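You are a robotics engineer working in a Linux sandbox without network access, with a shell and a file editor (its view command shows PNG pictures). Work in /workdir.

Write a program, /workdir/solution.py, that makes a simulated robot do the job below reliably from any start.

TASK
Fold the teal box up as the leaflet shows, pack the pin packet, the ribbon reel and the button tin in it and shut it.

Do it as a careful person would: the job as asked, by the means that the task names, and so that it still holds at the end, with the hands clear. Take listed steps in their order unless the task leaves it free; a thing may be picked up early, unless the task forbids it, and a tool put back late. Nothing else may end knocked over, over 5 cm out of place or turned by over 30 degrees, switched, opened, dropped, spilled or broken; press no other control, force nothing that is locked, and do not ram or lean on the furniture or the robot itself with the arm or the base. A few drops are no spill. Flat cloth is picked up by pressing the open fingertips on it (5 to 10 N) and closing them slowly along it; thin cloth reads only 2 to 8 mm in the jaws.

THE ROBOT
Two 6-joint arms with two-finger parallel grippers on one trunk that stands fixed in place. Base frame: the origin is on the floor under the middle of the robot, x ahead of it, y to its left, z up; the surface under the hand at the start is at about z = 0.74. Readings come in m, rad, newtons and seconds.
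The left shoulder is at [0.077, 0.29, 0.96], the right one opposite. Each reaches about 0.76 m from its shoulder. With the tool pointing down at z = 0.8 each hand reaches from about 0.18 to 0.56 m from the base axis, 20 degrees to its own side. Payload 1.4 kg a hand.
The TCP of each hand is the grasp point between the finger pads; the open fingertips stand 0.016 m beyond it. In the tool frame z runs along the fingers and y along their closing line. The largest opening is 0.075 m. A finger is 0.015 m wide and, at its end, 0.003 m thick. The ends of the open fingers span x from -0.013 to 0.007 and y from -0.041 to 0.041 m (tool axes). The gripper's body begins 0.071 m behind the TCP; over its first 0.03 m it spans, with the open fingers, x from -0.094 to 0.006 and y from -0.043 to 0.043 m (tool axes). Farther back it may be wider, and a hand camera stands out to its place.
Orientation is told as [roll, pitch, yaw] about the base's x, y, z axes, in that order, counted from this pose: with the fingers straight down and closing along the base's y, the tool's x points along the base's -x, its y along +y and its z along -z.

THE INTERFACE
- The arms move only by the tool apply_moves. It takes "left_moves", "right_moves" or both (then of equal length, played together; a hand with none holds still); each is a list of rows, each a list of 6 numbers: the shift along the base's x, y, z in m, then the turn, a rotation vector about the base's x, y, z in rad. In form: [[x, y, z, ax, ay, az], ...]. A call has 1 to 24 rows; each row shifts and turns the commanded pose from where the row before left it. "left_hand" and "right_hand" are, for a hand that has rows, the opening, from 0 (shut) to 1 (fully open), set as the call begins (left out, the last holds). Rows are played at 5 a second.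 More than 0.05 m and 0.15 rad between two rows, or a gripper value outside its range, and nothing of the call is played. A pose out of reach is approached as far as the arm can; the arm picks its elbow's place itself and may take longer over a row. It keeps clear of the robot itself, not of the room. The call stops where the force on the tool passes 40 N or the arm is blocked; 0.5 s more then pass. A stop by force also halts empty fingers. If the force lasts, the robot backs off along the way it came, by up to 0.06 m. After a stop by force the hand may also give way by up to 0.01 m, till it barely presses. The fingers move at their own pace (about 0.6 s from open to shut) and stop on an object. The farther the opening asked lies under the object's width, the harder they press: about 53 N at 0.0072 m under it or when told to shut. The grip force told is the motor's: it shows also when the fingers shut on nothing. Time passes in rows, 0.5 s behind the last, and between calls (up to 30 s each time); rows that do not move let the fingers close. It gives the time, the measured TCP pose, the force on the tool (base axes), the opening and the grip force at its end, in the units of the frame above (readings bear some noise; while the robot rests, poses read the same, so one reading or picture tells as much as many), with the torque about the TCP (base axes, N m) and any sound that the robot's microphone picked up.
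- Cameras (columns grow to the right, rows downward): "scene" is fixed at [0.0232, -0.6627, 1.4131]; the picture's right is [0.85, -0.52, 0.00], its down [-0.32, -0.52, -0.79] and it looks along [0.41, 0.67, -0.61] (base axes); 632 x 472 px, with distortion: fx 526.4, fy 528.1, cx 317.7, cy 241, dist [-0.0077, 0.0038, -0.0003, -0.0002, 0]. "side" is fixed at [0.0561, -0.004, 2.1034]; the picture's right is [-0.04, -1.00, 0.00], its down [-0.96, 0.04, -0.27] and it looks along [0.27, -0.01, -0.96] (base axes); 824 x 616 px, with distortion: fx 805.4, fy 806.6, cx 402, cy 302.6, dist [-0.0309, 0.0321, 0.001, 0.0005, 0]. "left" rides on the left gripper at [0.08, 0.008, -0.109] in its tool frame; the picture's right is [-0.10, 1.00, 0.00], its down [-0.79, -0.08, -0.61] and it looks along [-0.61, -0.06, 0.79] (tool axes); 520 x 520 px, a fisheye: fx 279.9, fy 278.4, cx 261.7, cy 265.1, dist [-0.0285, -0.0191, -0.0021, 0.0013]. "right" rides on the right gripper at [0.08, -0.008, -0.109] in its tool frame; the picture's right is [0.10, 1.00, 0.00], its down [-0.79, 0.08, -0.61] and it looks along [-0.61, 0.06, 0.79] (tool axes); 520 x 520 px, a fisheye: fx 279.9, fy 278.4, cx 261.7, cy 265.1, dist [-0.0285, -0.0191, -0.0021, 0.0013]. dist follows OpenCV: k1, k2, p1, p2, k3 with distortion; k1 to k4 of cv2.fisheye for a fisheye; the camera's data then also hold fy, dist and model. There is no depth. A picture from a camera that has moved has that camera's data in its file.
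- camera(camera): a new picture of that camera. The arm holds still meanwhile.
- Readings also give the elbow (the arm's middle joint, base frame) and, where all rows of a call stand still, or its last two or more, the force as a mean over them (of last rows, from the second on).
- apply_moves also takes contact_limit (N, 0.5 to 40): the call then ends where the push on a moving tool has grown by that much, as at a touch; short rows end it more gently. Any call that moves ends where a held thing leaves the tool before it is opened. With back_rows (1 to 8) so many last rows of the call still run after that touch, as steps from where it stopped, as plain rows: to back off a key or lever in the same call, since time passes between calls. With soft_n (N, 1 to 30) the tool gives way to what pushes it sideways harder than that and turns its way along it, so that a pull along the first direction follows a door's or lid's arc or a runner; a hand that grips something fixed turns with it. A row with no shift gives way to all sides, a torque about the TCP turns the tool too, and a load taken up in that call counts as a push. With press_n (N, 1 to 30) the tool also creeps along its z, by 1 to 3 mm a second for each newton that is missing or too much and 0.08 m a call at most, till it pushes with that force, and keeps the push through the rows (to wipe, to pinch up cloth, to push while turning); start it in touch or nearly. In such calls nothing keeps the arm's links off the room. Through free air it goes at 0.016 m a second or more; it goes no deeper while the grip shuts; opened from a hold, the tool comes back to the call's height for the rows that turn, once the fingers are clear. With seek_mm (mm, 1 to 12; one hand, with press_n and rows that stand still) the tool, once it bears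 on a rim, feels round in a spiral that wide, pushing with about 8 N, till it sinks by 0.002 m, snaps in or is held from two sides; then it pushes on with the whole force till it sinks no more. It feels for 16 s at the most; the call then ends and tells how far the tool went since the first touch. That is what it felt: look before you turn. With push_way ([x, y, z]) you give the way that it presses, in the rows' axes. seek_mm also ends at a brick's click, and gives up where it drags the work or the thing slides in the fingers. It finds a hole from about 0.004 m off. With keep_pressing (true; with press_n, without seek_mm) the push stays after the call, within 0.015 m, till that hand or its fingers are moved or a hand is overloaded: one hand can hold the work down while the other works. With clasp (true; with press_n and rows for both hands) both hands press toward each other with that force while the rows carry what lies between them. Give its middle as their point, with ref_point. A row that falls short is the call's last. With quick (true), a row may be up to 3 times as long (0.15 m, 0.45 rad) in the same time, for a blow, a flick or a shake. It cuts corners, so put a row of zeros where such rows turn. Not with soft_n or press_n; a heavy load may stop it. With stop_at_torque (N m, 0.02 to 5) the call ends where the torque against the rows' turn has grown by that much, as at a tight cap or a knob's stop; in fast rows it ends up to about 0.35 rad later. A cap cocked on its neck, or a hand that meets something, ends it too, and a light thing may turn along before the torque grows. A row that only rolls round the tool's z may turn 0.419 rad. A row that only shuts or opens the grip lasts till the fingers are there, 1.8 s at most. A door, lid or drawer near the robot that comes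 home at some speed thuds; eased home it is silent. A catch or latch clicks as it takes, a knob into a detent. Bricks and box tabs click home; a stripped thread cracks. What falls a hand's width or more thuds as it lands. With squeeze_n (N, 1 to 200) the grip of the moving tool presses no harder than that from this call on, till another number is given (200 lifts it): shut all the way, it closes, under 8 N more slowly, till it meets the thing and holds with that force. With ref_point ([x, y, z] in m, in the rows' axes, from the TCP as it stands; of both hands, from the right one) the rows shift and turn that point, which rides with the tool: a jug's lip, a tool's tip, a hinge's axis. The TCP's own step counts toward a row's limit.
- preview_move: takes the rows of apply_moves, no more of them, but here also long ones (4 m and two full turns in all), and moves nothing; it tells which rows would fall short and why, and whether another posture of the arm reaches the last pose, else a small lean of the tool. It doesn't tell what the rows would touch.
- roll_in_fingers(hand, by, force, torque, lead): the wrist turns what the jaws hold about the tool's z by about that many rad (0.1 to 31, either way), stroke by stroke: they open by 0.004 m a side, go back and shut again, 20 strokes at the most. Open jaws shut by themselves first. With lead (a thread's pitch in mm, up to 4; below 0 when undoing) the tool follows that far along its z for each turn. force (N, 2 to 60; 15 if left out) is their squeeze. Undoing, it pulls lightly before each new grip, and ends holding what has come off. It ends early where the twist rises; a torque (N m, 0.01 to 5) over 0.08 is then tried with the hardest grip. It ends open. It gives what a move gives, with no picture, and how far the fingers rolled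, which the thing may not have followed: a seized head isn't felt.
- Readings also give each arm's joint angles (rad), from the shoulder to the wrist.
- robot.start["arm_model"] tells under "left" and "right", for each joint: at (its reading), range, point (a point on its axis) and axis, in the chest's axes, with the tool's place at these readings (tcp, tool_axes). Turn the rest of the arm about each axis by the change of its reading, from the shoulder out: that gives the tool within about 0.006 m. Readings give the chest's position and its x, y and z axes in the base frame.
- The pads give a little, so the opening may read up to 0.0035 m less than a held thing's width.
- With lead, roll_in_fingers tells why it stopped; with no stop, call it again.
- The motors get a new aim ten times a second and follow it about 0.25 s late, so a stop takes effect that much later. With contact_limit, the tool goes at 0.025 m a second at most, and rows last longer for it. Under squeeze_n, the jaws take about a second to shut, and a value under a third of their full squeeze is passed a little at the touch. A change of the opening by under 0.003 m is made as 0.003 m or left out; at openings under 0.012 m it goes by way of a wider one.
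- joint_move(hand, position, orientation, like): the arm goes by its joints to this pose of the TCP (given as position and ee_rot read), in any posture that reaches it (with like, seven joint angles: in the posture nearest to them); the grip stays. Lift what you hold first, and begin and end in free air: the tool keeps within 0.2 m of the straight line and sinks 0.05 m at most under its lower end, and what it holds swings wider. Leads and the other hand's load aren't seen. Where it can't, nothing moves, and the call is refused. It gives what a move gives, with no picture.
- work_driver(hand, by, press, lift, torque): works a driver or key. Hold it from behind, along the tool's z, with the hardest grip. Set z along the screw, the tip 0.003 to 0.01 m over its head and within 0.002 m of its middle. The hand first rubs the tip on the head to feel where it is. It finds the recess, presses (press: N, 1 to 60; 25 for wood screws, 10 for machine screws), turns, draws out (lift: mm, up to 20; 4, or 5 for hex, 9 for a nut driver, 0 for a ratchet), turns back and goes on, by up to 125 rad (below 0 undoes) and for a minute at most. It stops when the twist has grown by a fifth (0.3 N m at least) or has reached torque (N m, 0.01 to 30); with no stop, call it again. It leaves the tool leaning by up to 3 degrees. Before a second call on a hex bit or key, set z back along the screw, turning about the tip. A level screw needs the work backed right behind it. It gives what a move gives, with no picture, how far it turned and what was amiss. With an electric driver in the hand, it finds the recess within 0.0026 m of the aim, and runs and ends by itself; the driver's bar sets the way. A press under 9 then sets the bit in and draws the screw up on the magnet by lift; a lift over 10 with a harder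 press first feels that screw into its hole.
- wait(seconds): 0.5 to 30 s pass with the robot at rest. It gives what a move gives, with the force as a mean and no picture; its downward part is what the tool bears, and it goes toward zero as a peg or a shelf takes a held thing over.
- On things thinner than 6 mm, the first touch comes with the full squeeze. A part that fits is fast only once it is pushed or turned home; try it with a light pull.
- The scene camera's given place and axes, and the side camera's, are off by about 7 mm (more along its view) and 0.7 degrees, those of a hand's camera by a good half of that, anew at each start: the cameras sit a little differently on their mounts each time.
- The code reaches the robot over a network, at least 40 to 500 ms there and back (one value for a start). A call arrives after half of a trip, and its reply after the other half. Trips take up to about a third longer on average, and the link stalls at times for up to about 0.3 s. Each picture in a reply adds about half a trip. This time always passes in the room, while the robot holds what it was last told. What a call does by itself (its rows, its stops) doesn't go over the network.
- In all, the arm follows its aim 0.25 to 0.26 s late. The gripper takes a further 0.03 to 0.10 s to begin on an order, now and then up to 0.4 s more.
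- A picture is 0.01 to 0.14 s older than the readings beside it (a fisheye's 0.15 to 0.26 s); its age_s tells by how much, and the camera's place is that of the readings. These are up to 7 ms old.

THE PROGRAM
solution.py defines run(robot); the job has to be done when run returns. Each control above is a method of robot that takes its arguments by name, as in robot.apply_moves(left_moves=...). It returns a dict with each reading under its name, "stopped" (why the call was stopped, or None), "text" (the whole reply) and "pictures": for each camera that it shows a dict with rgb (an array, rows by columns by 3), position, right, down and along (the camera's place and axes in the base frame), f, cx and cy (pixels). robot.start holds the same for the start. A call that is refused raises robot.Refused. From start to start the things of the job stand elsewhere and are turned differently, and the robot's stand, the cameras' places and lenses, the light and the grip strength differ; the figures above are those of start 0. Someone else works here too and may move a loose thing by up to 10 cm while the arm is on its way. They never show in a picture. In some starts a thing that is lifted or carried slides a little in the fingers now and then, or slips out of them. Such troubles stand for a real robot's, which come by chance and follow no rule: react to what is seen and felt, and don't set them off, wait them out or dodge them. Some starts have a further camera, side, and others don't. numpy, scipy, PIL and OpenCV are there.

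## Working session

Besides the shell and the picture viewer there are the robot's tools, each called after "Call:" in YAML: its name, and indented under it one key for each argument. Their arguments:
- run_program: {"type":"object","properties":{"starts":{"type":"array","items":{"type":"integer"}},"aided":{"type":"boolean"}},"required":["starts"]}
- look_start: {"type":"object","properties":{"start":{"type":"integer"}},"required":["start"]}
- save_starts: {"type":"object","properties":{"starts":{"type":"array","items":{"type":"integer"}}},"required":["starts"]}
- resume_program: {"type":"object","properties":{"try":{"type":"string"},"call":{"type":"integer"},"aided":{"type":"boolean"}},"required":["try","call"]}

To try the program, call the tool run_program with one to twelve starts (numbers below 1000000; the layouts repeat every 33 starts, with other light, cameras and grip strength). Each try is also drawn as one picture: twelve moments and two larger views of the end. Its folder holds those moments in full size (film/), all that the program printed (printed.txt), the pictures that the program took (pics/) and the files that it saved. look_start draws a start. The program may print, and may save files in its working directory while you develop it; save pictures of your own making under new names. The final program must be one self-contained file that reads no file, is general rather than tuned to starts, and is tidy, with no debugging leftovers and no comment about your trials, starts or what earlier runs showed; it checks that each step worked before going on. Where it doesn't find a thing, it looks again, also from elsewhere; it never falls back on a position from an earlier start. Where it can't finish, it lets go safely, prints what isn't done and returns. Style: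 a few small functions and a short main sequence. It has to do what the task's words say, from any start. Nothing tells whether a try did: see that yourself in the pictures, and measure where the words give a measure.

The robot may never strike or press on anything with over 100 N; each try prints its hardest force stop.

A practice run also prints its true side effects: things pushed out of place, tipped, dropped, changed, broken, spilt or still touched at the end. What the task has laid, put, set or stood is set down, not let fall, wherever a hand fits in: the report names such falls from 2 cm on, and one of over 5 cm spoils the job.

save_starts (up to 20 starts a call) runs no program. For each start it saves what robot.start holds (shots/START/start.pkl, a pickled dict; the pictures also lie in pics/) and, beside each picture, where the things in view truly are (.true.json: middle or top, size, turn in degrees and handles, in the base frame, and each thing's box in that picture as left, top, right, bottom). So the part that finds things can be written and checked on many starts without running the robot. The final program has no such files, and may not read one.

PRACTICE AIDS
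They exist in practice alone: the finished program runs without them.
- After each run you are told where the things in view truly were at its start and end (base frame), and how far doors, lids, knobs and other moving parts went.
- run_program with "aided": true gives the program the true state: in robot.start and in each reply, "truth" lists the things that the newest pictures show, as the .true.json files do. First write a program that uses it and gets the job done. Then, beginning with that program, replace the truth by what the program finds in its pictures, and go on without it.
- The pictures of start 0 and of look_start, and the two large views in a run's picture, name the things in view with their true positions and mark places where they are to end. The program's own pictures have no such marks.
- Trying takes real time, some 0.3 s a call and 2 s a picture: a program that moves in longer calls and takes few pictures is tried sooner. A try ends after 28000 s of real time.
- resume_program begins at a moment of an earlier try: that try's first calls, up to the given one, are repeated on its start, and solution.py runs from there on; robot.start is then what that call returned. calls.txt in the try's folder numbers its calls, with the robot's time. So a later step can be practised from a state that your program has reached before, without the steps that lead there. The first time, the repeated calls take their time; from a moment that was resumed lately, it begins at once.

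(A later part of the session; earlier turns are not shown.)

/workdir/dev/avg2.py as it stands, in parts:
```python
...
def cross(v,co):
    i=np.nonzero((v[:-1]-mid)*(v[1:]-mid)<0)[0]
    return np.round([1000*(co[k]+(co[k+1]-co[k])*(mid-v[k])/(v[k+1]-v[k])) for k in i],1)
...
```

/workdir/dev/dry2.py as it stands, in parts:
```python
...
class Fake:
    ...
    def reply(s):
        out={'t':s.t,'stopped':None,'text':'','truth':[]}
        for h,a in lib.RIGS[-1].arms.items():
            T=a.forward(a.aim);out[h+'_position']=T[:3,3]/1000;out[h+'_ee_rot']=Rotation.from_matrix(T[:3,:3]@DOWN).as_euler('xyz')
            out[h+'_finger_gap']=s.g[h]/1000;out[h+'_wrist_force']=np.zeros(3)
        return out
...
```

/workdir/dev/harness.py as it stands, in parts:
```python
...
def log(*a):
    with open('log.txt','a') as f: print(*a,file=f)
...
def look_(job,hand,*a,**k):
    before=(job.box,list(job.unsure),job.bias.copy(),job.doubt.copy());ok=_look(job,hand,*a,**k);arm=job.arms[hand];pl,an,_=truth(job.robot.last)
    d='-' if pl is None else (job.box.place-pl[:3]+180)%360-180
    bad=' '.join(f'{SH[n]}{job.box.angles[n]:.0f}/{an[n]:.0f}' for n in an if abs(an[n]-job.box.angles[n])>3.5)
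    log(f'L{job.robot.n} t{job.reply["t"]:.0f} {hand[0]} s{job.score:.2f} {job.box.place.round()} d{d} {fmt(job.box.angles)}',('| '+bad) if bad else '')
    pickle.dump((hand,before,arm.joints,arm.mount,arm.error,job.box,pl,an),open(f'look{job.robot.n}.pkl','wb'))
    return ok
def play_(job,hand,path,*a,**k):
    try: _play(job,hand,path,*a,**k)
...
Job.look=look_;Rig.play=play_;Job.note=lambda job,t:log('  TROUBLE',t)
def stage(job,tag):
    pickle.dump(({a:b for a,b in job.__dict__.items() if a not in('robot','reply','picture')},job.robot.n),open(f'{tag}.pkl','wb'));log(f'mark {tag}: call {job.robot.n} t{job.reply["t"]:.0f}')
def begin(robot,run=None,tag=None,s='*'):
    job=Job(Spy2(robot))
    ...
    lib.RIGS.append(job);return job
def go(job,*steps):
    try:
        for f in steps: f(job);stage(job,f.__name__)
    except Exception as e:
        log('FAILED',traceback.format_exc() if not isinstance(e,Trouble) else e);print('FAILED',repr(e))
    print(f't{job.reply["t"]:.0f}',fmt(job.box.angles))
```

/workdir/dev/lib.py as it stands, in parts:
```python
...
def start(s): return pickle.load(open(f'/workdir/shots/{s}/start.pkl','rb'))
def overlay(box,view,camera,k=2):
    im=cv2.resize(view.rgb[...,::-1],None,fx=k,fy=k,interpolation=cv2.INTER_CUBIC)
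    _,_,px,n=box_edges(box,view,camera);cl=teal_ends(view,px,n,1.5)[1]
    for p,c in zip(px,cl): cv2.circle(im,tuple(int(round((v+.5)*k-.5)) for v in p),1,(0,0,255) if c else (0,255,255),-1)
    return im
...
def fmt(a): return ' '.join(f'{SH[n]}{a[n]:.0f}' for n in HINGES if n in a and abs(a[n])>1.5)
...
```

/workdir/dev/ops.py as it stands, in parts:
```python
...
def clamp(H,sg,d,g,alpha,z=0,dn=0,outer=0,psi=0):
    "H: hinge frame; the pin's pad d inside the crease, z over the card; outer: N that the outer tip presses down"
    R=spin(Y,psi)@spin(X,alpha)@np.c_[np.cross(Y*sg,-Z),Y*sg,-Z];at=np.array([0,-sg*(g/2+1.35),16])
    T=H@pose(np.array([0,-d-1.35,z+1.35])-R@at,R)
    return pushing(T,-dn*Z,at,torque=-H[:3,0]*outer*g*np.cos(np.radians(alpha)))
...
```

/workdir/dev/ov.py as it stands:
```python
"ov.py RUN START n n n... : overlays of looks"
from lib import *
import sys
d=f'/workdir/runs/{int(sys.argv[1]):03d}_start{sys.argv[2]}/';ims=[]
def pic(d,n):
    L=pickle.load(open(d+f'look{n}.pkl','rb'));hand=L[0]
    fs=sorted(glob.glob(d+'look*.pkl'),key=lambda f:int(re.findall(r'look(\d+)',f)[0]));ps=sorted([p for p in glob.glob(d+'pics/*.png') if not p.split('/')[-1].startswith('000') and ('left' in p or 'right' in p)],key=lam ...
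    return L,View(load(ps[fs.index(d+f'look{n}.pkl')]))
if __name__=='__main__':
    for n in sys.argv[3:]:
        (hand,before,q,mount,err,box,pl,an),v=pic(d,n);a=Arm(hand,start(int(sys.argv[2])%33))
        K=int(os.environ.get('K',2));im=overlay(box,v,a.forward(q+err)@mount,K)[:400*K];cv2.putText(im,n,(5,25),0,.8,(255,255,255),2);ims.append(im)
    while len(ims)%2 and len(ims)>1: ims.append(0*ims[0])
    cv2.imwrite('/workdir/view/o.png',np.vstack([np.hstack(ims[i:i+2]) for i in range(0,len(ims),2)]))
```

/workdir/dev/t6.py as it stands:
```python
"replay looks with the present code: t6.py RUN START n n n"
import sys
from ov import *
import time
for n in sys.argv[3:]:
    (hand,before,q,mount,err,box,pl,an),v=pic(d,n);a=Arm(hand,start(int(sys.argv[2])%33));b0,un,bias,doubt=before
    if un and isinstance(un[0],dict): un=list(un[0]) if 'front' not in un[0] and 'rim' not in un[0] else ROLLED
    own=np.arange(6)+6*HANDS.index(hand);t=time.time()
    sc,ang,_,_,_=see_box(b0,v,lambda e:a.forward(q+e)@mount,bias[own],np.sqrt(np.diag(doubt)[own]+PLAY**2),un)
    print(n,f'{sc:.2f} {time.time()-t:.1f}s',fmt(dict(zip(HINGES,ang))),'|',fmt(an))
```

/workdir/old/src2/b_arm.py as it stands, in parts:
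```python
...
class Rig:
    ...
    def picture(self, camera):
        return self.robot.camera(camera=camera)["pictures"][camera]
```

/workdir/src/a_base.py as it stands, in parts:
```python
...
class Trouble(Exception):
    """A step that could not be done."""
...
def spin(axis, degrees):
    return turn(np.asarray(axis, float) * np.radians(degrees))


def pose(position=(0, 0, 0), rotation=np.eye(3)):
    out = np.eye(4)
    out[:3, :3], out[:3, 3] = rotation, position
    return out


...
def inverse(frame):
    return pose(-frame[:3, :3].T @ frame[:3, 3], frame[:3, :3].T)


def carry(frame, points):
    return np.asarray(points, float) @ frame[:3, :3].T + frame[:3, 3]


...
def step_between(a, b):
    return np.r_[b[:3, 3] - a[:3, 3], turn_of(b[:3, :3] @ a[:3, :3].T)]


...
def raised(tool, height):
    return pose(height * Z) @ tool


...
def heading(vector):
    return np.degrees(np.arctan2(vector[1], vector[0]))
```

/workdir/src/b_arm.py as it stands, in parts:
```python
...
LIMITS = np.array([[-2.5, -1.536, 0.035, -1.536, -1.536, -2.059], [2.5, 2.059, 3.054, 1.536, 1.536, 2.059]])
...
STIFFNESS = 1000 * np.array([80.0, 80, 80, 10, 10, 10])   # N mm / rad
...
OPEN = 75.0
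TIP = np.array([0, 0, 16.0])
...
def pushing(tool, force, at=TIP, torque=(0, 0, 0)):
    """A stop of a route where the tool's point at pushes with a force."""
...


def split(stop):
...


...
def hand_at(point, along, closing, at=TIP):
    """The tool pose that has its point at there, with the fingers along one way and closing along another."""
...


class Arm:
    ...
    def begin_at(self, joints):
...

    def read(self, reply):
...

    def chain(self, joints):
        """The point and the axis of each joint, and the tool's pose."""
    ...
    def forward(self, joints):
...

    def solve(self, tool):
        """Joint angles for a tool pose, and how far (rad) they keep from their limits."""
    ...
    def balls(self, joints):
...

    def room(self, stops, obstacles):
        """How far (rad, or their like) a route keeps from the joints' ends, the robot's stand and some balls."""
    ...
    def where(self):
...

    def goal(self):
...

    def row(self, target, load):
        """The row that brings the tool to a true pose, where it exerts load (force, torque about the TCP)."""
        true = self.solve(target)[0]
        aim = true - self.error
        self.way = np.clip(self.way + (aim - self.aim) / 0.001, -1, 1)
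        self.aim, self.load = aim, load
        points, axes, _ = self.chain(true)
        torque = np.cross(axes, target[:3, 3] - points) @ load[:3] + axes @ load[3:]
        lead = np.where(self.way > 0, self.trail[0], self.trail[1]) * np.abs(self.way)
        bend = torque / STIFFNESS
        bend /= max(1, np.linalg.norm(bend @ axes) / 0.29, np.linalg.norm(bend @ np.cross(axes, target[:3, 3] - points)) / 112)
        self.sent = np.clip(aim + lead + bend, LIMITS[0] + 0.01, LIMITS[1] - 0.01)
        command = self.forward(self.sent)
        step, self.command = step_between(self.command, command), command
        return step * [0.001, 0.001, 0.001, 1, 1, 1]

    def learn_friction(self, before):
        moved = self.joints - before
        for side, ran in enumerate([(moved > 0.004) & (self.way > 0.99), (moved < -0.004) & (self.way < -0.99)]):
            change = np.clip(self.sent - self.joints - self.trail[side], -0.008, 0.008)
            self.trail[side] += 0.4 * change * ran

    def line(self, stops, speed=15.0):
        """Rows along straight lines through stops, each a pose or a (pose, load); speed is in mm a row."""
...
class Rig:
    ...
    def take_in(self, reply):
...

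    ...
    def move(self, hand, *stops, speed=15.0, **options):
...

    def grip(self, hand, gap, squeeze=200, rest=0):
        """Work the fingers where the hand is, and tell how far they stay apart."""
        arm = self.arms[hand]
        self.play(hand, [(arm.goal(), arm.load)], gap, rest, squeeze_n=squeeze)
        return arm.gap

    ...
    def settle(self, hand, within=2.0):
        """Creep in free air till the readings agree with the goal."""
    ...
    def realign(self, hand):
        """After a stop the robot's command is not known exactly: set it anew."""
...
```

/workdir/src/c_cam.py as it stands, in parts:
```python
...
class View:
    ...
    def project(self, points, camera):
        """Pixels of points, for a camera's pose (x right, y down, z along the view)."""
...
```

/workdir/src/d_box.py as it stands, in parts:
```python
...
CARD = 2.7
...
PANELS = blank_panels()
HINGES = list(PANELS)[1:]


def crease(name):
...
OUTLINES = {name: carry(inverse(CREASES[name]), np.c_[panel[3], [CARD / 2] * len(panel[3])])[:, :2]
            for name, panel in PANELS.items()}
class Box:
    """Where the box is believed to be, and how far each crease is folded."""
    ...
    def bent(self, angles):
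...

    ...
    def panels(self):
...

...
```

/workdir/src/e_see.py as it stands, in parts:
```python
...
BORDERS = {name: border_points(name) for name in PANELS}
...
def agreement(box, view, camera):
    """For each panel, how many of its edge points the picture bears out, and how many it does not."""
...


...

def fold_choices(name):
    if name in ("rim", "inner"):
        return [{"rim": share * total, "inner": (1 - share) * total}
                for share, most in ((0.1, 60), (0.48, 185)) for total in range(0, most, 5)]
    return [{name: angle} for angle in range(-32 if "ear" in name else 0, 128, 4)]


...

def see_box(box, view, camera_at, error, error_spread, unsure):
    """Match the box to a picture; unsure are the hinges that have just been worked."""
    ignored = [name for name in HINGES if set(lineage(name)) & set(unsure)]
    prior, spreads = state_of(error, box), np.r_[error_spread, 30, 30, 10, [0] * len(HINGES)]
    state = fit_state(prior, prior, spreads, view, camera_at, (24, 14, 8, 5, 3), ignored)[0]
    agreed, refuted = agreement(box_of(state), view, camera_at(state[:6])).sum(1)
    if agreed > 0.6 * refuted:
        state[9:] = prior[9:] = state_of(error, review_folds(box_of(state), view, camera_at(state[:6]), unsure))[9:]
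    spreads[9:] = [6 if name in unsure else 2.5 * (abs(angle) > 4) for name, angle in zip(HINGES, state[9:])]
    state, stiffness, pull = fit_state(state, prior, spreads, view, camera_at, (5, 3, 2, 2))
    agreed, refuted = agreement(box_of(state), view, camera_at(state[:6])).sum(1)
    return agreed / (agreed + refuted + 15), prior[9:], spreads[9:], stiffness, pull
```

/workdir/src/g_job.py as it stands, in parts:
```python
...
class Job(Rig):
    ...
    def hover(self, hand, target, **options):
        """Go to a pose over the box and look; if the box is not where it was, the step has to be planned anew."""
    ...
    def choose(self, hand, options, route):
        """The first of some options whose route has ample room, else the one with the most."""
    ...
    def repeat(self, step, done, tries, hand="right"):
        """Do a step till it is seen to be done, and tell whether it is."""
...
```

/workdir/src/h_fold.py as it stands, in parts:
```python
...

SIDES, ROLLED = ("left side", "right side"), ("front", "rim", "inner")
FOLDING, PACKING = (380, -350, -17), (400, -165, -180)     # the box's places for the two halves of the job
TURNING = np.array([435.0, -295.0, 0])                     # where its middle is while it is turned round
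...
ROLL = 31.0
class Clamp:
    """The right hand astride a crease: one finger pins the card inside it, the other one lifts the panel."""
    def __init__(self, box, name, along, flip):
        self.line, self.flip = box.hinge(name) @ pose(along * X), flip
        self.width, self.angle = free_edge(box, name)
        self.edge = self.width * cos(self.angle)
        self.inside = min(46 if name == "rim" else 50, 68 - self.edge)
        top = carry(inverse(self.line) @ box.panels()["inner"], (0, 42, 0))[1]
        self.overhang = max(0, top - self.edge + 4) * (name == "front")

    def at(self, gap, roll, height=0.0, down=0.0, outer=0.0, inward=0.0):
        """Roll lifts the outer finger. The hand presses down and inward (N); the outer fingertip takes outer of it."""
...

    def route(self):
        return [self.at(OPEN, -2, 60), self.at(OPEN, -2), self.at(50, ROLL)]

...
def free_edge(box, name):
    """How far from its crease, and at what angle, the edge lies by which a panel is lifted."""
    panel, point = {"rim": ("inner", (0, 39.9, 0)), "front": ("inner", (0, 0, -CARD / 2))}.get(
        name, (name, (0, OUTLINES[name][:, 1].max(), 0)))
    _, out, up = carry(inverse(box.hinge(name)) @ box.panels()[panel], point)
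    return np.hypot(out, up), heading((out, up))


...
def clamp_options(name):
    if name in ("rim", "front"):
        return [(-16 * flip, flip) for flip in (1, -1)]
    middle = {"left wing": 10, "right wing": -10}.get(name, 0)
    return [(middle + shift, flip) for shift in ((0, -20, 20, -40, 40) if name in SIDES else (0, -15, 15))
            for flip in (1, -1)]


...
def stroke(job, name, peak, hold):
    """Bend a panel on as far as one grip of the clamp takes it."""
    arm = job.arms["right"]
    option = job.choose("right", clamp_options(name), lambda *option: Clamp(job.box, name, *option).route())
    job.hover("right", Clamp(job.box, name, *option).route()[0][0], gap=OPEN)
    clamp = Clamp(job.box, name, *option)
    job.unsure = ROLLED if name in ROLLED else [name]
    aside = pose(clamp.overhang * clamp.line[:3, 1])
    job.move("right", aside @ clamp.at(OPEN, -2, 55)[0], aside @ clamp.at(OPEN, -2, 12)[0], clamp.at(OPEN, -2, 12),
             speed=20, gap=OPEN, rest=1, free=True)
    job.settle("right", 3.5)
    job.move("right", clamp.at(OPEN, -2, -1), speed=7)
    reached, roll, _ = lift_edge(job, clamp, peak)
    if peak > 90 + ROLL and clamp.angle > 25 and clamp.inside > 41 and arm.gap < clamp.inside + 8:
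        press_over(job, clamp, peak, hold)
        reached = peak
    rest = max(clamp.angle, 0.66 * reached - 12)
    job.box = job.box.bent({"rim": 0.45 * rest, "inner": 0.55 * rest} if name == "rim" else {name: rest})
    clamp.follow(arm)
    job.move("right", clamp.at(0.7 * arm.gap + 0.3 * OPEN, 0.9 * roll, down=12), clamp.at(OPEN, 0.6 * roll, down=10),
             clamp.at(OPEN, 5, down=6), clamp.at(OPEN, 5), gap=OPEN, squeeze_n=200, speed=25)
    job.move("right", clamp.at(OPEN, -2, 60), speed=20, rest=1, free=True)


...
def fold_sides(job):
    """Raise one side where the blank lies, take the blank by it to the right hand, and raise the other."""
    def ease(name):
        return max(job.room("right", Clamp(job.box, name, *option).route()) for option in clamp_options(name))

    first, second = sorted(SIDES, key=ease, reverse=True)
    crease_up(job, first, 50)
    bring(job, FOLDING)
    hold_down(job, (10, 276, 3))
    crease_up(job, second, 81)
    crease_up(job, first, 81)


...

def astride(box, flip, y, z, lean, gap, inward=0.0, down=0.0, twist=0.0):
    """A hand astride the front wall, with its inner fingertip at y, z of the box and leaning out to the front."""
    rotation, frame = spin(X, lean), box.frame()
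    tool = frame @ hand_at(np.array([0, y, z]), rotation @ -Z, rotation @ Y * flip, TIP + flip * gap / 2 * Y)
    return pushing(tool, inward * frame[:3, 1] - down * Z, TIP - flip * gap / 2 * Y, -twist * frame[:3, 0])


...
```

View /workdir/view/o.png

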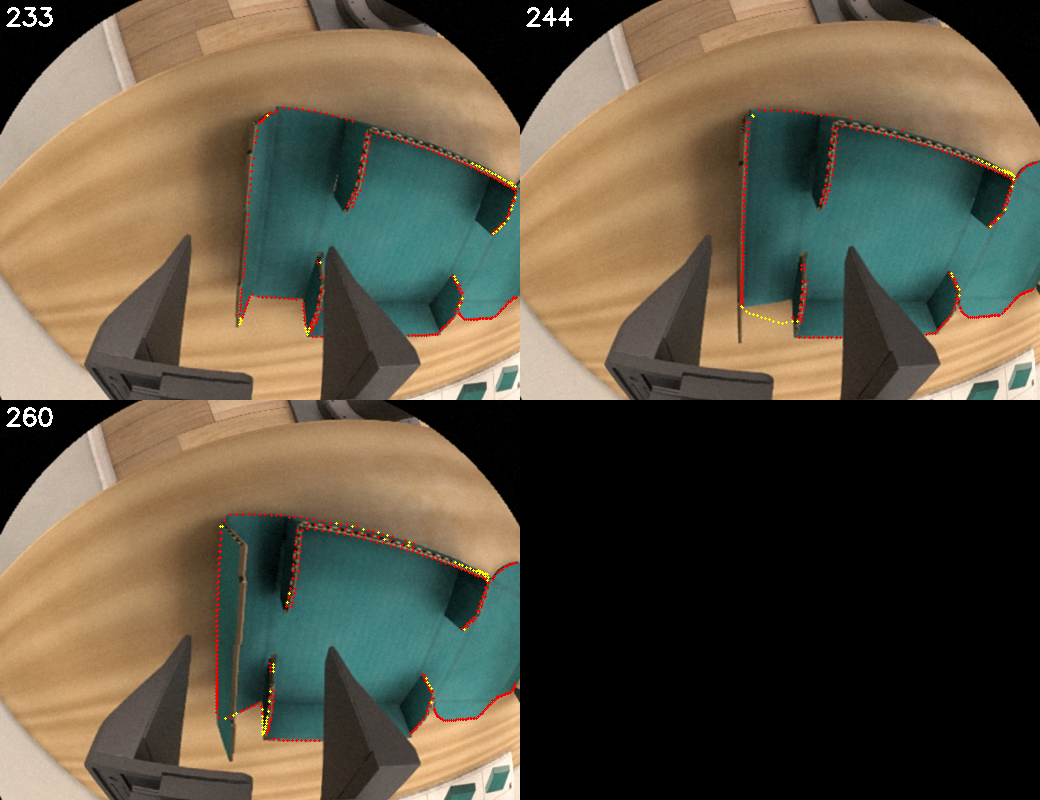

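```bash
cd /workdir; python3 - <<'E'
def sub(p,a,b):
    s=open(p).read();assert s.count(a)==1,(p,a,s.count(a));open(p,'w').write(s.replace(a,b))
def span(p,a,b,new):
    s=open(p).read();i=s.index(a);j=s.index(b,i) if b else len(s);open(p,'w').write(s[:i]+new+s[j:])
B='src/b_arm.py'
span(B,'    def row(self, target, load):','    def learn_friction','''    def bending(self, tool, load):
        """How far the joints give under a load, and the share of it that the robot lets the command lead by."""
        points, axes, _ = self.chain(self.solve(tool)[0])
        levers = np.cross(axes, tool[:3, 3] - points)
        bend = (levers @ load[:3] + axes @ load[3:]) / STIFFNESS
        return bend, 1 / max(1, np.linalg.norm(bend @ axes) / 0.29, np.linalg.norm(bend @ levers) / 112)

    def missing_force(self):
        """The force at the fingertips that would bring them from where they are to their goal."""
        points, axes, tool = self.chain(self.joints + self.error)
        levers = np.cross(axes, carry(tool, TIP) - points)
        return np.linalg.solve(levers.T @ (levers / STIFFNESS[:, None]), carry(self.goal(), TIP) - carry(tool, TIP))

    def row(self, target, load):
        """The row that brings the tool to a true pose, where it exerts load (force, torque about the TCP)."""
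        aim = self.solve(target)[0] - self.error
        self.way = np.clip(self.way + (aim - self.aim) / 0.001, -1, 1)
        self.aim, self.load = aim, load
        lead = np.where(self.way > 0, self.trail[0], self.trail[1]) * np.abs(self.way)
        bend, share = self.bending(target, load)
        self.sent = np.clip(aim + lead + share * bend, LIMITS[0] + 0.01, LIMITS[1] - 0.01)
        command = self.forward(self.sent)
        step, self.command = step_between(self.command, command), command
        return step * [0.001, 0.001, 0.001, 1, 1, 1]

''')
sub(B,'''    def grip(self, hand, gap,''','''    def insist(self, hand, way, most=9.0):
        """Go through (stop, gap) against a load that is not well known: what one falls short by is added at the next."""
        arm, extra = self.arms[hand], np.zeros(3)
        for stop, gap in way:
            tool, load = split(stop)
            self.move(hand, (tool, load + pushing(tool, extra)[1]), gap=gap, speed=8, rest=1)
            extra += 0.7 * arm.missing_force()
            extra *= most / max(most, np.linalg.norm(extra))

    def grip(self, hand, gap,''')
H='src/h_fold.py'
sub(H,'''        self.inside = min(46 if name == "rim" else 50, 68 - self.edge)
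        top = carry(inverse(self.line) @ box.panels()["inner"], (0, 42, 0))[1]
        self.overhang = max(0, top - self.edge + 4) * (name == "front")
''','''        self.inside = min(46 if name == "rim" else 50, 68 - self.edge)
''')
sub(H,'''    panel, point = {"rim": ("inner", (0, 39.9, 0)), "front": ("inner", (0, 0, -CARD / 2))}.get(
        name, (name, (0, OUTLINES[name][:, 1].max(), 0)))
''','''    panel, point = ("inner", (0, 39.9, 0)) if name == "rim" else (name, (0, OUTLINES[name][:, 1].max(), 0))
''')
sub(H,'''    if name in ("rim", "front"):
        return [(-16''','''    if name == "rim":
        return [(-16''')
sub(H,'''    aside = pose(clamp.overhang * clamp.line[:3, 1])
''','''    aside = pose(max(0, clamp.inside + clamp.edge - 59) * clamp.line[:3, 1])
''')
span(H,'''    def ease(name):
        return max(job.room''','''    first, second = sorted''','''    def ease(name):
        routes = [Clamp(job.box, name, *option).route() for option in clamp_options(name)]
        return max(10 * min(job.room("right", route), 0.05) + job.arms["right"].bending(*route[-1])[1] for route in routes)

''')
sub(H,"self.at(OPEN, -2), self.at(50, ROLL)]","self.at(OPEN, -2), self.at(50, ROLL, down=27)]")
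span(H,'def astride(',None,'''def astride(box, flip, tip, lean, gap, inward=0.0, down=0.0):
    """A hand astride the front wall, with its inner fingertip at a point of the box and leaning out to the front."""
    rotation, frame = spin(X, lean), box.frame()
    tool = frame @ hand_at(np.asarray(tip, float), rotation @ -Z, rotation @ Y * flip, TIP + flip * gap / 2 * Y)
    return pushing(tool, inward * frame[:3, 1] - down * Z), gap


def curl_of(box):
    return box.angles["rim"] + box.angles["inner"]


def rolling_way(box, flip):
    """The inner fingertip pushes the inner wall up, the outer one takes over the front wall, and both fold them."""
    def points(front, curl, height):
        rim = np.interp(curl, [first, 180], [box.angles["rim"], 85])
        frames = Box(np.zeros(3), box.angles).bent({"front": front, "rim": rim, "inner": curl - rim}).panels()
        return [carry(frames[name], (0, up, -CARD / 2)) - TABLE * Z
                for name, up in (("inner", 28), ("front", height), ("inner", 43))]

    def stop(front, curl, height, inward, down, off=0.0):
        inner, outer, edge = points(front, curl, height)
        span, upright = heading((inner - outer)[1:]), front + curl - 95
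        lean = min(span, np.clip(upright, 0, 50))
        inner[1] = min(inner[1] - np.interp(upright, [20, 60], [3, 0]), edge[1] - 5) - off
        return astride(box, flip, inner, lean, off + min(np.linalg.norm(inner - outer), 39), inward, down)

    front, first = box.angles["front"], curl_of(box)
    held = max(first + 20, 82)
    taken = max(158 - held, front + 6)
    way = [stop(front, first, 36, 0, 0, off=9)]
    way += [stop(front + (taken - front) * share ** 1.5, first + (held - first) * min(1, 1.6 * share), 36,
                 1 + 3.5 * share, 2 * share) for share in np.linspace(0, 1, 2 + int(taken - front) // 13)[1:]]
    way += [stop((taken + 92) / 2, (held + max(first, 70)) / 2, 36, 5.5, 2), stop(92, max(first, 70), 36, 7, 2.5)]
    return way + [stop(92, *row) for row in [(90, 36, 6, 6), (110, 32, 5, 8), (130, 27, 4, 9), (150, 23, 3, 9)]
                  if row[0] > first + 5]


def roll_front(job):
    """Roll the front wall over the ears, then pinch both walls and wipe down, so that the tabs click home."""
    flip, = job.choose("right", [(1,), (-1,)], lambda flip: [stop for stop, _ in rolling_way(job.box, flip)])
    job.hover("right", raised(rolling_way(job.box, flip)[0][0][0], 50), gap=OPEN, over=80)
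    ((start, _), gap), *way = rolling_way(job.box, flip)
    job.unsure = ROLLED
    job.move("right", raised(start, 50), raised(start, 22), gap=gap, rest=1, free=True)
    job.settle("right")
    job.move("right", start, speed=10)
    job.box = job.box.bent({"front": 50, "rim": 38, "inner": 55})
    job.insist("right", way)
    job.move("right", astride(job.box, flip, (0, -68, 20), 0, 10, 2, 9)[0], gap=0, squeeze_n=25, speed=4, rest=3)
    job.move("right", astride(job.box, flip, (0, -68, 14), 0, 10, 1, 22)[0], speed=8, rest=1)
    if job.arms["right"].gap < 12:
        job.box = job.box.bent({"front": 89, "rim": 82, "inner": 98})
    job.move("right", astride(job.box, flip, (0, -58, 20), 0, 30)[0], gap=30, squeeze_n=200, speed=25)
    job.move("right", astride(job.box, flip, (0, -40, 22), 0, OPEN)[0], gap=OPEN)
    job.move("right", astride(job.box, flip, (0, -40, 95), 0, OPEN)[0], rest=1, free=True)


def fold_front(job):
    """Crease the top of the front wall till a finger can push it from outside, and roll it in."""
    def step():
        if job.box.angles["front"] + curl_of(job.box) < 52:
            stroke(job, "rim", 170, 3)
        else:
            roll_front(job)

    if not job.repeat(step, lambda: job.box.angles["front"] > 80 and curl_of(job.box) > 160, 12):
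        raise Trouble("the front wall's tabs do not catch")
''')
sub(H,'''    job.box = job.box.bent({"rim": 0.45 * rest, "inner": 0.55 * rest} if name == "rim" else {name: rest})
''','''    job.box = job.box.bent({"inner": rest - job.box.angles["rim"]} if name == "rim" else {name: rest})
''')
E_='src/e_see.py'
span(E_,'def fold_choices(','def see_box(','''def fold_choices(box, name, near):
    """Other angles for a hinge; the three of the front wall are tried together, and only near what is expected."""
    if name not in ROLLED:
        return [{name: angle} for angle in range(-32 if "ear" in name else 0, 128, 4)]
    front, curl = box.angles["front"], box.angles["rim"] + box.angles["inner"]
    fronts, curls = (range(-12, 17, 4), range(-36, 37, 6)) if near else (range(-90, 91, 6), range(-180, 181, 10))
    return [{"front": front + a, "rim": share * (curl + b), "inner": (1 - share) * (curl + b)}
            for a in fronts for b in curls for share, most in ((0.1, 70), (0.46, 185))
            if -3 < front + a < 94 and -3 < curl + b < most and (curl + b < 125 or front + a > 80)]


def review_folds(box, view, camera, unsure):
    """Try other angles for the hinges that are unsure, and for those whose panels the picture belies."""
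    def merit(choice, counts):
        change = sum(abs(angle - box.angles[name]) for name, angle in choice.items())
        return counts[0].sum() - counts[1].sum() - 0.08 * change

    counts = agreement(box, view, camera)
    for name, expected in [(name, True) for name in unsure if name not in ROLLED[1:]] + [(name, False) for name in HINGES]:
        agreed, refuted = counts[:, list(PANELS).index(name)]
        if expected or refuted > max(8, agreed) and name != "rim":
            choice, new = max(((choice, agreement(box.bent(choice), view, camera))
                               for choice in fold_choices(box, name, expected)), key=lambda trial: merit(*trial))
            gain = merit(choice, new) - merit({}, counts)
            if gain > 0 and expected or gain > 16 and new[0].sum() > counts[0].sum() + 6:
                box, counts = box.bent(choice), new
    return box


''')
sub(H,'SIDES, ROLLED = ("left side", "right side"), ("front", "rim", "inner")\n','')
sub('src/d_box.py','HINGES = list(PANELS)[1:]\n','HINGES = list(PANELS)[1:]\nSIDES, ROLLED = ("left side", "right side"), ("front", "rim", "inner")\n')
# harness: every look is a point to resume from
D='dev/harness.py'
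sub(D,"    return ok\n","    stage(job,f'job{job.robot.n}',False)\n    return ok\n")
sub(D,"def stage(job,tag):","def stage(job,tag,say=True):")
sub(D,"open(f'{tag}.pkl','wb'));log(f'mark {tag}: call {job.robot.n} t{job.reply[\"t\"]:.0f}')","open(f'{tag}.pkl','wb'))\n    if say: log(f'mark {tag}: call {job.robot.n} t{job.reply[\"t\"]:.0f}')")
sub(D,"def go(job,*steps):",'''def patch(job,run,s,n):
    "state at an old run's look, from the stage before it"
    hand,before,q,mount,err,box,pl,an=pickle.load(open(f'/workdir/runs/{run:03d}_start{s}/look{n}.pkl','rb'))
    job.box,job.bias,job.doubt=box,before[2],before[3];arm=job.arms[hand];arm.error=err;job.take_in(job.robot.start);arm.begin_at(arm.joints);job.robot.n=n;job.realign(hand);job.unsure=ROLLED;job.see(hand);return job
def go(job,*steps):''')
sub(D,"not in('move','grip','play_')","not in('move','grip','play_')")
E
cd dev; python3 t6.py 073 26 190 212 225 233 244 252 260; python3 t6.py 073 20 246 262 273 295 306
cat > t9.py <<'E'
from lib import *
class R: pass
np.set_printoptions(precision=2)
r=R();r.start=start(3);job=Job(r);arm=job.arms['right']
for place in (FOLDING,(356,-431,-32)):
  for an in ({'front':0,'rim':7,'inner':51},{'front':52,'rim':38,'inner':55}):
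    job.box=Box(place).bent(an)
    print(place,an,[round(job.room('right',[s for s,_ in rolling_way(job.box,f)]),2) for f in (1,-1)])
    if place==FOLDING:
      for (T,l),g in rolling_way(job.box,1):
        M=inverse(job.box.frame())@T;b=arm.balls(arm.solve(T)[0]);print('  in',carry(M,TIP+g/2*Y)[1:].round(),'out',carry(M,TIP-g/2*Y)[1:].round(),'g%.0f lean%.0f'%(g,np.degrees(np.arcsin(M[1,2]))),'low %.0f'%((b[:,2]-b[:,3]).min()-TABLE))
E
python3 t9.py
```

```text
190 0.83 3.2s Rim6 In7 LS88 LF95 LB90 RS84 RF92 RB88 | In16 LS87 LF91 RS85 RF90
212 0.80 3.9s Rim11 In12 LS88 LF94 LB90 RS83 RF92 RB89 | Rim3 In31 LS87 LF91 RS85 RF90
225 0.79 3.5s Rim18 In21 LS88 LF94 LB90 RS83 RF92 RB89 | Rim3 In34 LS87 LF91 RS85 RF90
233 0.81 3.8s F6 Rim34 In40 LS88 LF94 LB91 RS83 RF91 RB89 | Rim42 In36 LS87 LF91 RS85 RF90
244 0.77 4.5s F21 Rim53 In62 LS88 LF93 LB90 RS83 RF90 RB89 | F16 Rim43 In36 LS87 LF91 RS85 RF90
252 0.77 1.4s F28 Rim55 In64 LS88 LF93 LB91 RS83 RF90 RB89 | F30 Rim44 In36 LS87 LF91 RS85 RF90
260 0.79 0.7s F63 Rim57 In67 LS88 LF92 LB91 RS83 RF90 RB89 | F38 Rim33 In36 LS87 LF91 RS85 RF90
246 0.84 2.9s Rim3 In25 LS90 LF94 LB90 RS83 RF92 RB89 | Rim2 In31 LS89 LF92 RS85 RF91
262 0.88 2.8s F-2 Rim25 In31 LS90 LF94 LB90 RS83 RF92 RB89 | Rim6 In51 LS89 LF92 RS84 RF91
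273 0.88 1.7s F2 Rim6 In58 LS90 LF94 LB89 RS83 RF92 RB89 | F7 Rim7 In51 LS88 LF92 RS84 RF91
295 0.84 2.5s F18 Rim6 In58 LS88 LF95 LB90 RS83 RF92 RB89 | F22 Rim7 In51 LS86 LF93 RS84 RF91
306 0.82 2.5s F18 Rim30 In35 LS87 LF95 LB91 RS83 RF92 RB89 | F24 Rim7 In51 LS85 LF94 RS84 RF91
(380, -350, -17) {'front': 0, 'rim': 7, 'inner': 51} [np.float64(0.37), np.float64(-1.05)]
  in [-164.   25.] out [-212.   25.] g48 lean0 low 38
  in [-147.   33.] out [-186.   33.] g39 lean0 low 46
  in [-134.   43.] out [-173.   43.] g39 lean0 low 56
  in [-117.   53.] out [-154.   47.] g38 lean9 low 63
  in [-100.   60.] out [-132.   43.] g36 lean28 low 61
  in [-81.  64.] out [-107.   38.] g36 lean45 low 56
  in [-61.  62.] out [-87.  36.] g36 lean45 low 54
  in [-54.  62.] out [-82.  37.] g37 lean41 low 55
  in [-47.  61.] out [-77.  37.] g38 lean38 low 56
  in [-44.  51.] out [-77.  37.] g35 lean22 low 55
  in [-44.  40.] out [-77.  33.] g33 lean12 low 49
  in [-48.  31.] out [-77.  28.] g29 lean4 low 42
  in [-55.  23.] out [-77.  24.] g23 lean-4 low 37
(380, -350, -17) {'front': 52, 'rim': 38, 'inner': 55} [np.float64(0.27), np.float64(-1.06)]
  in [-91.  59.] out [-117.   28.] g41 lean50 low 47
  in [-70.  50.] out [-97.  31.] g33 lean35 low 48
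  in [-57.  51.] out [-87.  36.] g34 lean27 low 53
  in [-43.  48.] out [-77.  37.] g36 lean18 low 55
  in [-44.  40.] out [-77.  33.] g34 lean11 low 49
  in [-48.  30.] out [-77.  28.] g29 lean3 low 42
  in [-54.  23.] out [-77.  24.] g23 lean-5 low 36
(356, -431, -32) {'front': 0, 'rim': 7, 'inner': 51} [np.float64(0.24), np.float64(-1.05)]
(356, -431, -32) {'front': 52, 'rim': 38, 'inner': 55} [np.float64(0.24), np.float64(-1.06)]Traceback (most recent call last):
  File "<stdin>", line 179, in <module>
  File "<stdin>", line 2, in sub
AssertionError: ('dev/harness.py', "not in('move','grip','play_')", 0)
```

```bash
cd /workdir; cat > dev/ed.py <<'E'
def sub(p,a,b):
    p='/workdir/'+p;s=open(p).read();assert s.count(a)==1,(p,a,s.count(a));open(p,'w').write(s.replace(a,b))
def span(p,a,b,new):
    p='/workdir/'+p;s=open(p).read();i=s.index(a);j=s.index(b,i) if b else len(s);open(p,'w').write(s[:i]+new+s[j:])
A,B,C,D,E,F,G,H,I=['src/'+n for n in 'a_base.py b_arm.py c_cam.py d_box.py e_see.py f_goods.py g_job.py h_fold.py i_lid.py'.split()]
E
cd dev; python3 - <<'X'
from ed import *
span(E,'def review_folds(','def see_box(','''def coverage(box, view, camera):
    """How many more teal pixels than others the box covers in a picture."""
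    mask = np.zeros(view.card.shape, np.uint8)
    for name, frame in box.panels().items():
        cv2.fillPoly(mask, [np.round(8 * view.project(carry(frame, BORDERS[name][0]), camera)).astype(np.int32)], 1, shift=3)
    return view.card[mask > 0].sum()


def review_folds(box, view, camera, unsure):
    """Try other angles for the hinges that are unsure, and for those whose panels the picture belies."""
    def merit(choice):
        change = sum(abs(angle - box.angles[name]) for name, angle in choice.items())
        return coverage(box.bent(choice), view, camera) / 15 - 0.08 * change

    def full_merit(choice):
        agreed, refuted = agreement(box.bent(choice), view, camera).sum(1)
        return merit(choice) + agreed - refuted

    belied = [name for name, agreed, refuted in zip(PANELS, *agreement(box, view, camera))
              if refuted > max(8, agreed) and name in HINGES and name not in ("rim", *unsure)]
    for name in [name for name in unsure if name not in ROLLED[1:]] + belied:
        choices = sorted(fold_choices(box, name, name in unsure), key=merit)[-40:]
        choice = max(choices, key=full_merit)
        if full_merit(choice) > full_merit({}) + 20 * (name in belied):
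            box = box.bent(choice)
    return box


''')
sub(E,'''(range(-12, 17, 4), range(-36, 37, 6)) if near else (range(-90, 91, 6), range(-180, 181, 10))''','''(range(-20, 21, 4), range(-50, 51, 5)) if near else (range(-90, 91, 6), range(-180, 181, 8))''')
X
python3 t6.py 073 26 190 212 225 233 244 252 260 403; python3 t6.py 073 20 246 262 273 295 306;  python3 t6.py 072 26 108 219 229 319; tail -12 harness.py
```

```text
190 0.83 2.3s Rim6 In8 LS88 LF95 LB90 RS84 RF92 RB88 | In16 LS87 LF91 RS85 RF90
212 0.79 2.3s Rim3 In31 LS88 LF94 LB90 RS83 RF92 RB89 | Rim3 In31 LS87 LF91 RS85 RF90
225 0.80 2.4s Rim17 In20 LS88 LF94 LB90 RS83 RF92 RB89 | Rim3 In34 LS87 LF91 RS85 RF90
233 0.81 2.6s F-2 Rim38 In45 LS88 LF94 LB91 RS83 RF91 RB89 | Rim42 In36 LS87 LF91 RS85 RF90
244 0.78 2.8s F21 Rim57 In67 LS88 LF93 LB90 RS83 RF90 RB89 | F16 Rim43 In36 LS87 LF91 RS85 RF90
252 0.79 2.2s F24 Rim56 In66 LS88 LF93 LB91 RS83 RF90 RB89 | F30 Rim44 In36 LS87 LF91 RS85 RF90
260 0.81 3.5s F31 Rim57 In67 LS88 LF92 LB91 RS83 RF90 RB89 | F38 Rim33 In36 LS87 LF91 RS85 RF90
403 0.80 4.0s F35 Rim38 In42 B44 Lid2 Fl44 LS86 LF92 LB91 LW91 RS85 RF90 RB87 RW97 | F38 Rim43 In36 B45 Fl57 LS84 LF91 LB92 RS84 RF89 RB88
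246 0.84 2.4s Rim13 In16 LS90 LF94 LB90 RS83 RF92 RB89 | Rim2 In31 LS89 LF92 RS85 RF91
262 0.88 2.5s F2 Rim6 In51 LS90 LF94 LB90 RS83 RF92 RB89 | Rim6 In51 LS89 LF92 RS84 RF91
273 0.87 2.2s F6 Rim6 In54 LS90 LF94 LB89 RS83 RF92 RB89 | F7 Rim7 In51 LS88 LF92 RS84 RF91
295 0.83 1.8s F22 Rim6 In54 LS88 LF95 LB90 RS83 RF92 RB89 | F22 Rim7 In51 LS86 LF93 RS84 RF91
306 0.82 1.2s F18 Rim30 In35 LS87 LF95 LB91 RS83 RF92 RB89 | F24 Rim7 In51 LS85 LF94 RS84 RF91
108 0.82 3.1s LS92 LF-24 RS60 | LS90 LF-22 LB-22 RS59
219 0.83 2.4s Rim35 In41 LS90 LF93 LB91 RS82 RF92 RB90 | Rim41 In35 LS89 LF92 RS84 RF90
229 0.79 2.3s Rim19 In23 LS89 LF93 LB91 RS82 RF91 RB90 | Rim17 In28 LS89 LF92 RS84 RF90
319 0.78 2.1s F3 Rim3 In23 LS89 LF92 LB93 RS83 RF91 RB91 | Rim9 In16 LS89 LF92 RS84 RF90
        d,job.robot.n=pickle.load(open(sorted(glob.glob(f'/workdir/runs/{run:03d}_start{s}/{tag}.pkl'))[0],'rb'));job.__dict__.update(d);job.seen_from=None;job.unsure=d.get('unsure',())
    lib.RIGS.append(job);return job
def patch(job,run,s,n):
    "state at an old run's look, from the stage before it"
    hand,before,q,mount,err,box,pl,an=pickle.load(open(f'/workdir/runs/{run:03d}_start{s}/look{n}.pkl','rb'))
    job.box,job.bias,job.doubt=box,before[2],before[3];arm=job.arms[hand];arm.error=err;job.take_in(job.robot.start);arm.begin_at(arm.joints);job.robot.n=n;job.realign(hand);job.unsure=ROLLED;job.see(hand);return job
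def go(job,*steps):
    try:
        for f in steps: f(job);stage(job,f.__name__)
    except Exception as e:
        log('FAILED',traceback.format_exc() if not isinstance(e,Trouble) else e);print('FAILED',repr(e))
    print(f't{job.reply["t"]:.0f}',fmt(job.box.angles))
```

```bash
cd /workdir/dev; cat > t10.py <<'X'
import sys
from ov import *
ims=[]
for n in sys.argv[3:]:
    (hand,before,q,mount,err,box,pl,an),v=pic(d,n);a=Arm(hand,start(int(sys.argv[2])%33));cam=a.forward(q+err)@mount;b0=before[0]
    print(n,'prior',fmt({k:b0.angles[k] for k in ROLLED}))
    for tag,b in (('true',box.bent({k:an[k] for k in ROLLED})),('found',review_folds(box.bent({k:b0.angles[k] for k in ROLLED}),v,cam,ROLLED))):
        c=agreement(b,v,cam);print(tag,fmt({k:b.angles[k] for k in ROLLED}),coverage(b,v,cam)/15,c[:,1:4].tolist())
        ims.append(overlay(b,v,cam,2)[160:760,360:760])
cv2.imwrite('/workdir/view/o.png',np.hstack(ims))
X
python3 t10.py 073 26 244 260
```

```text
244 prior F17 Rim37 In41
true F16 Rim43 In36 3043.5334 [[20, 0, 28], [1, 41, 87]]
found F21 Rim52 In61 3035.3333 [[11, 38, 39], [1, 2, 38]]
260 prior F51 Rim77 In83
true F38 Rim33 In36 2933.4 [[16, 0, 93], [2, 1, 5]]
found F31 Rim57 In67 2872.6667 [[11, 30, 41], [0, 10, 12]]
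```

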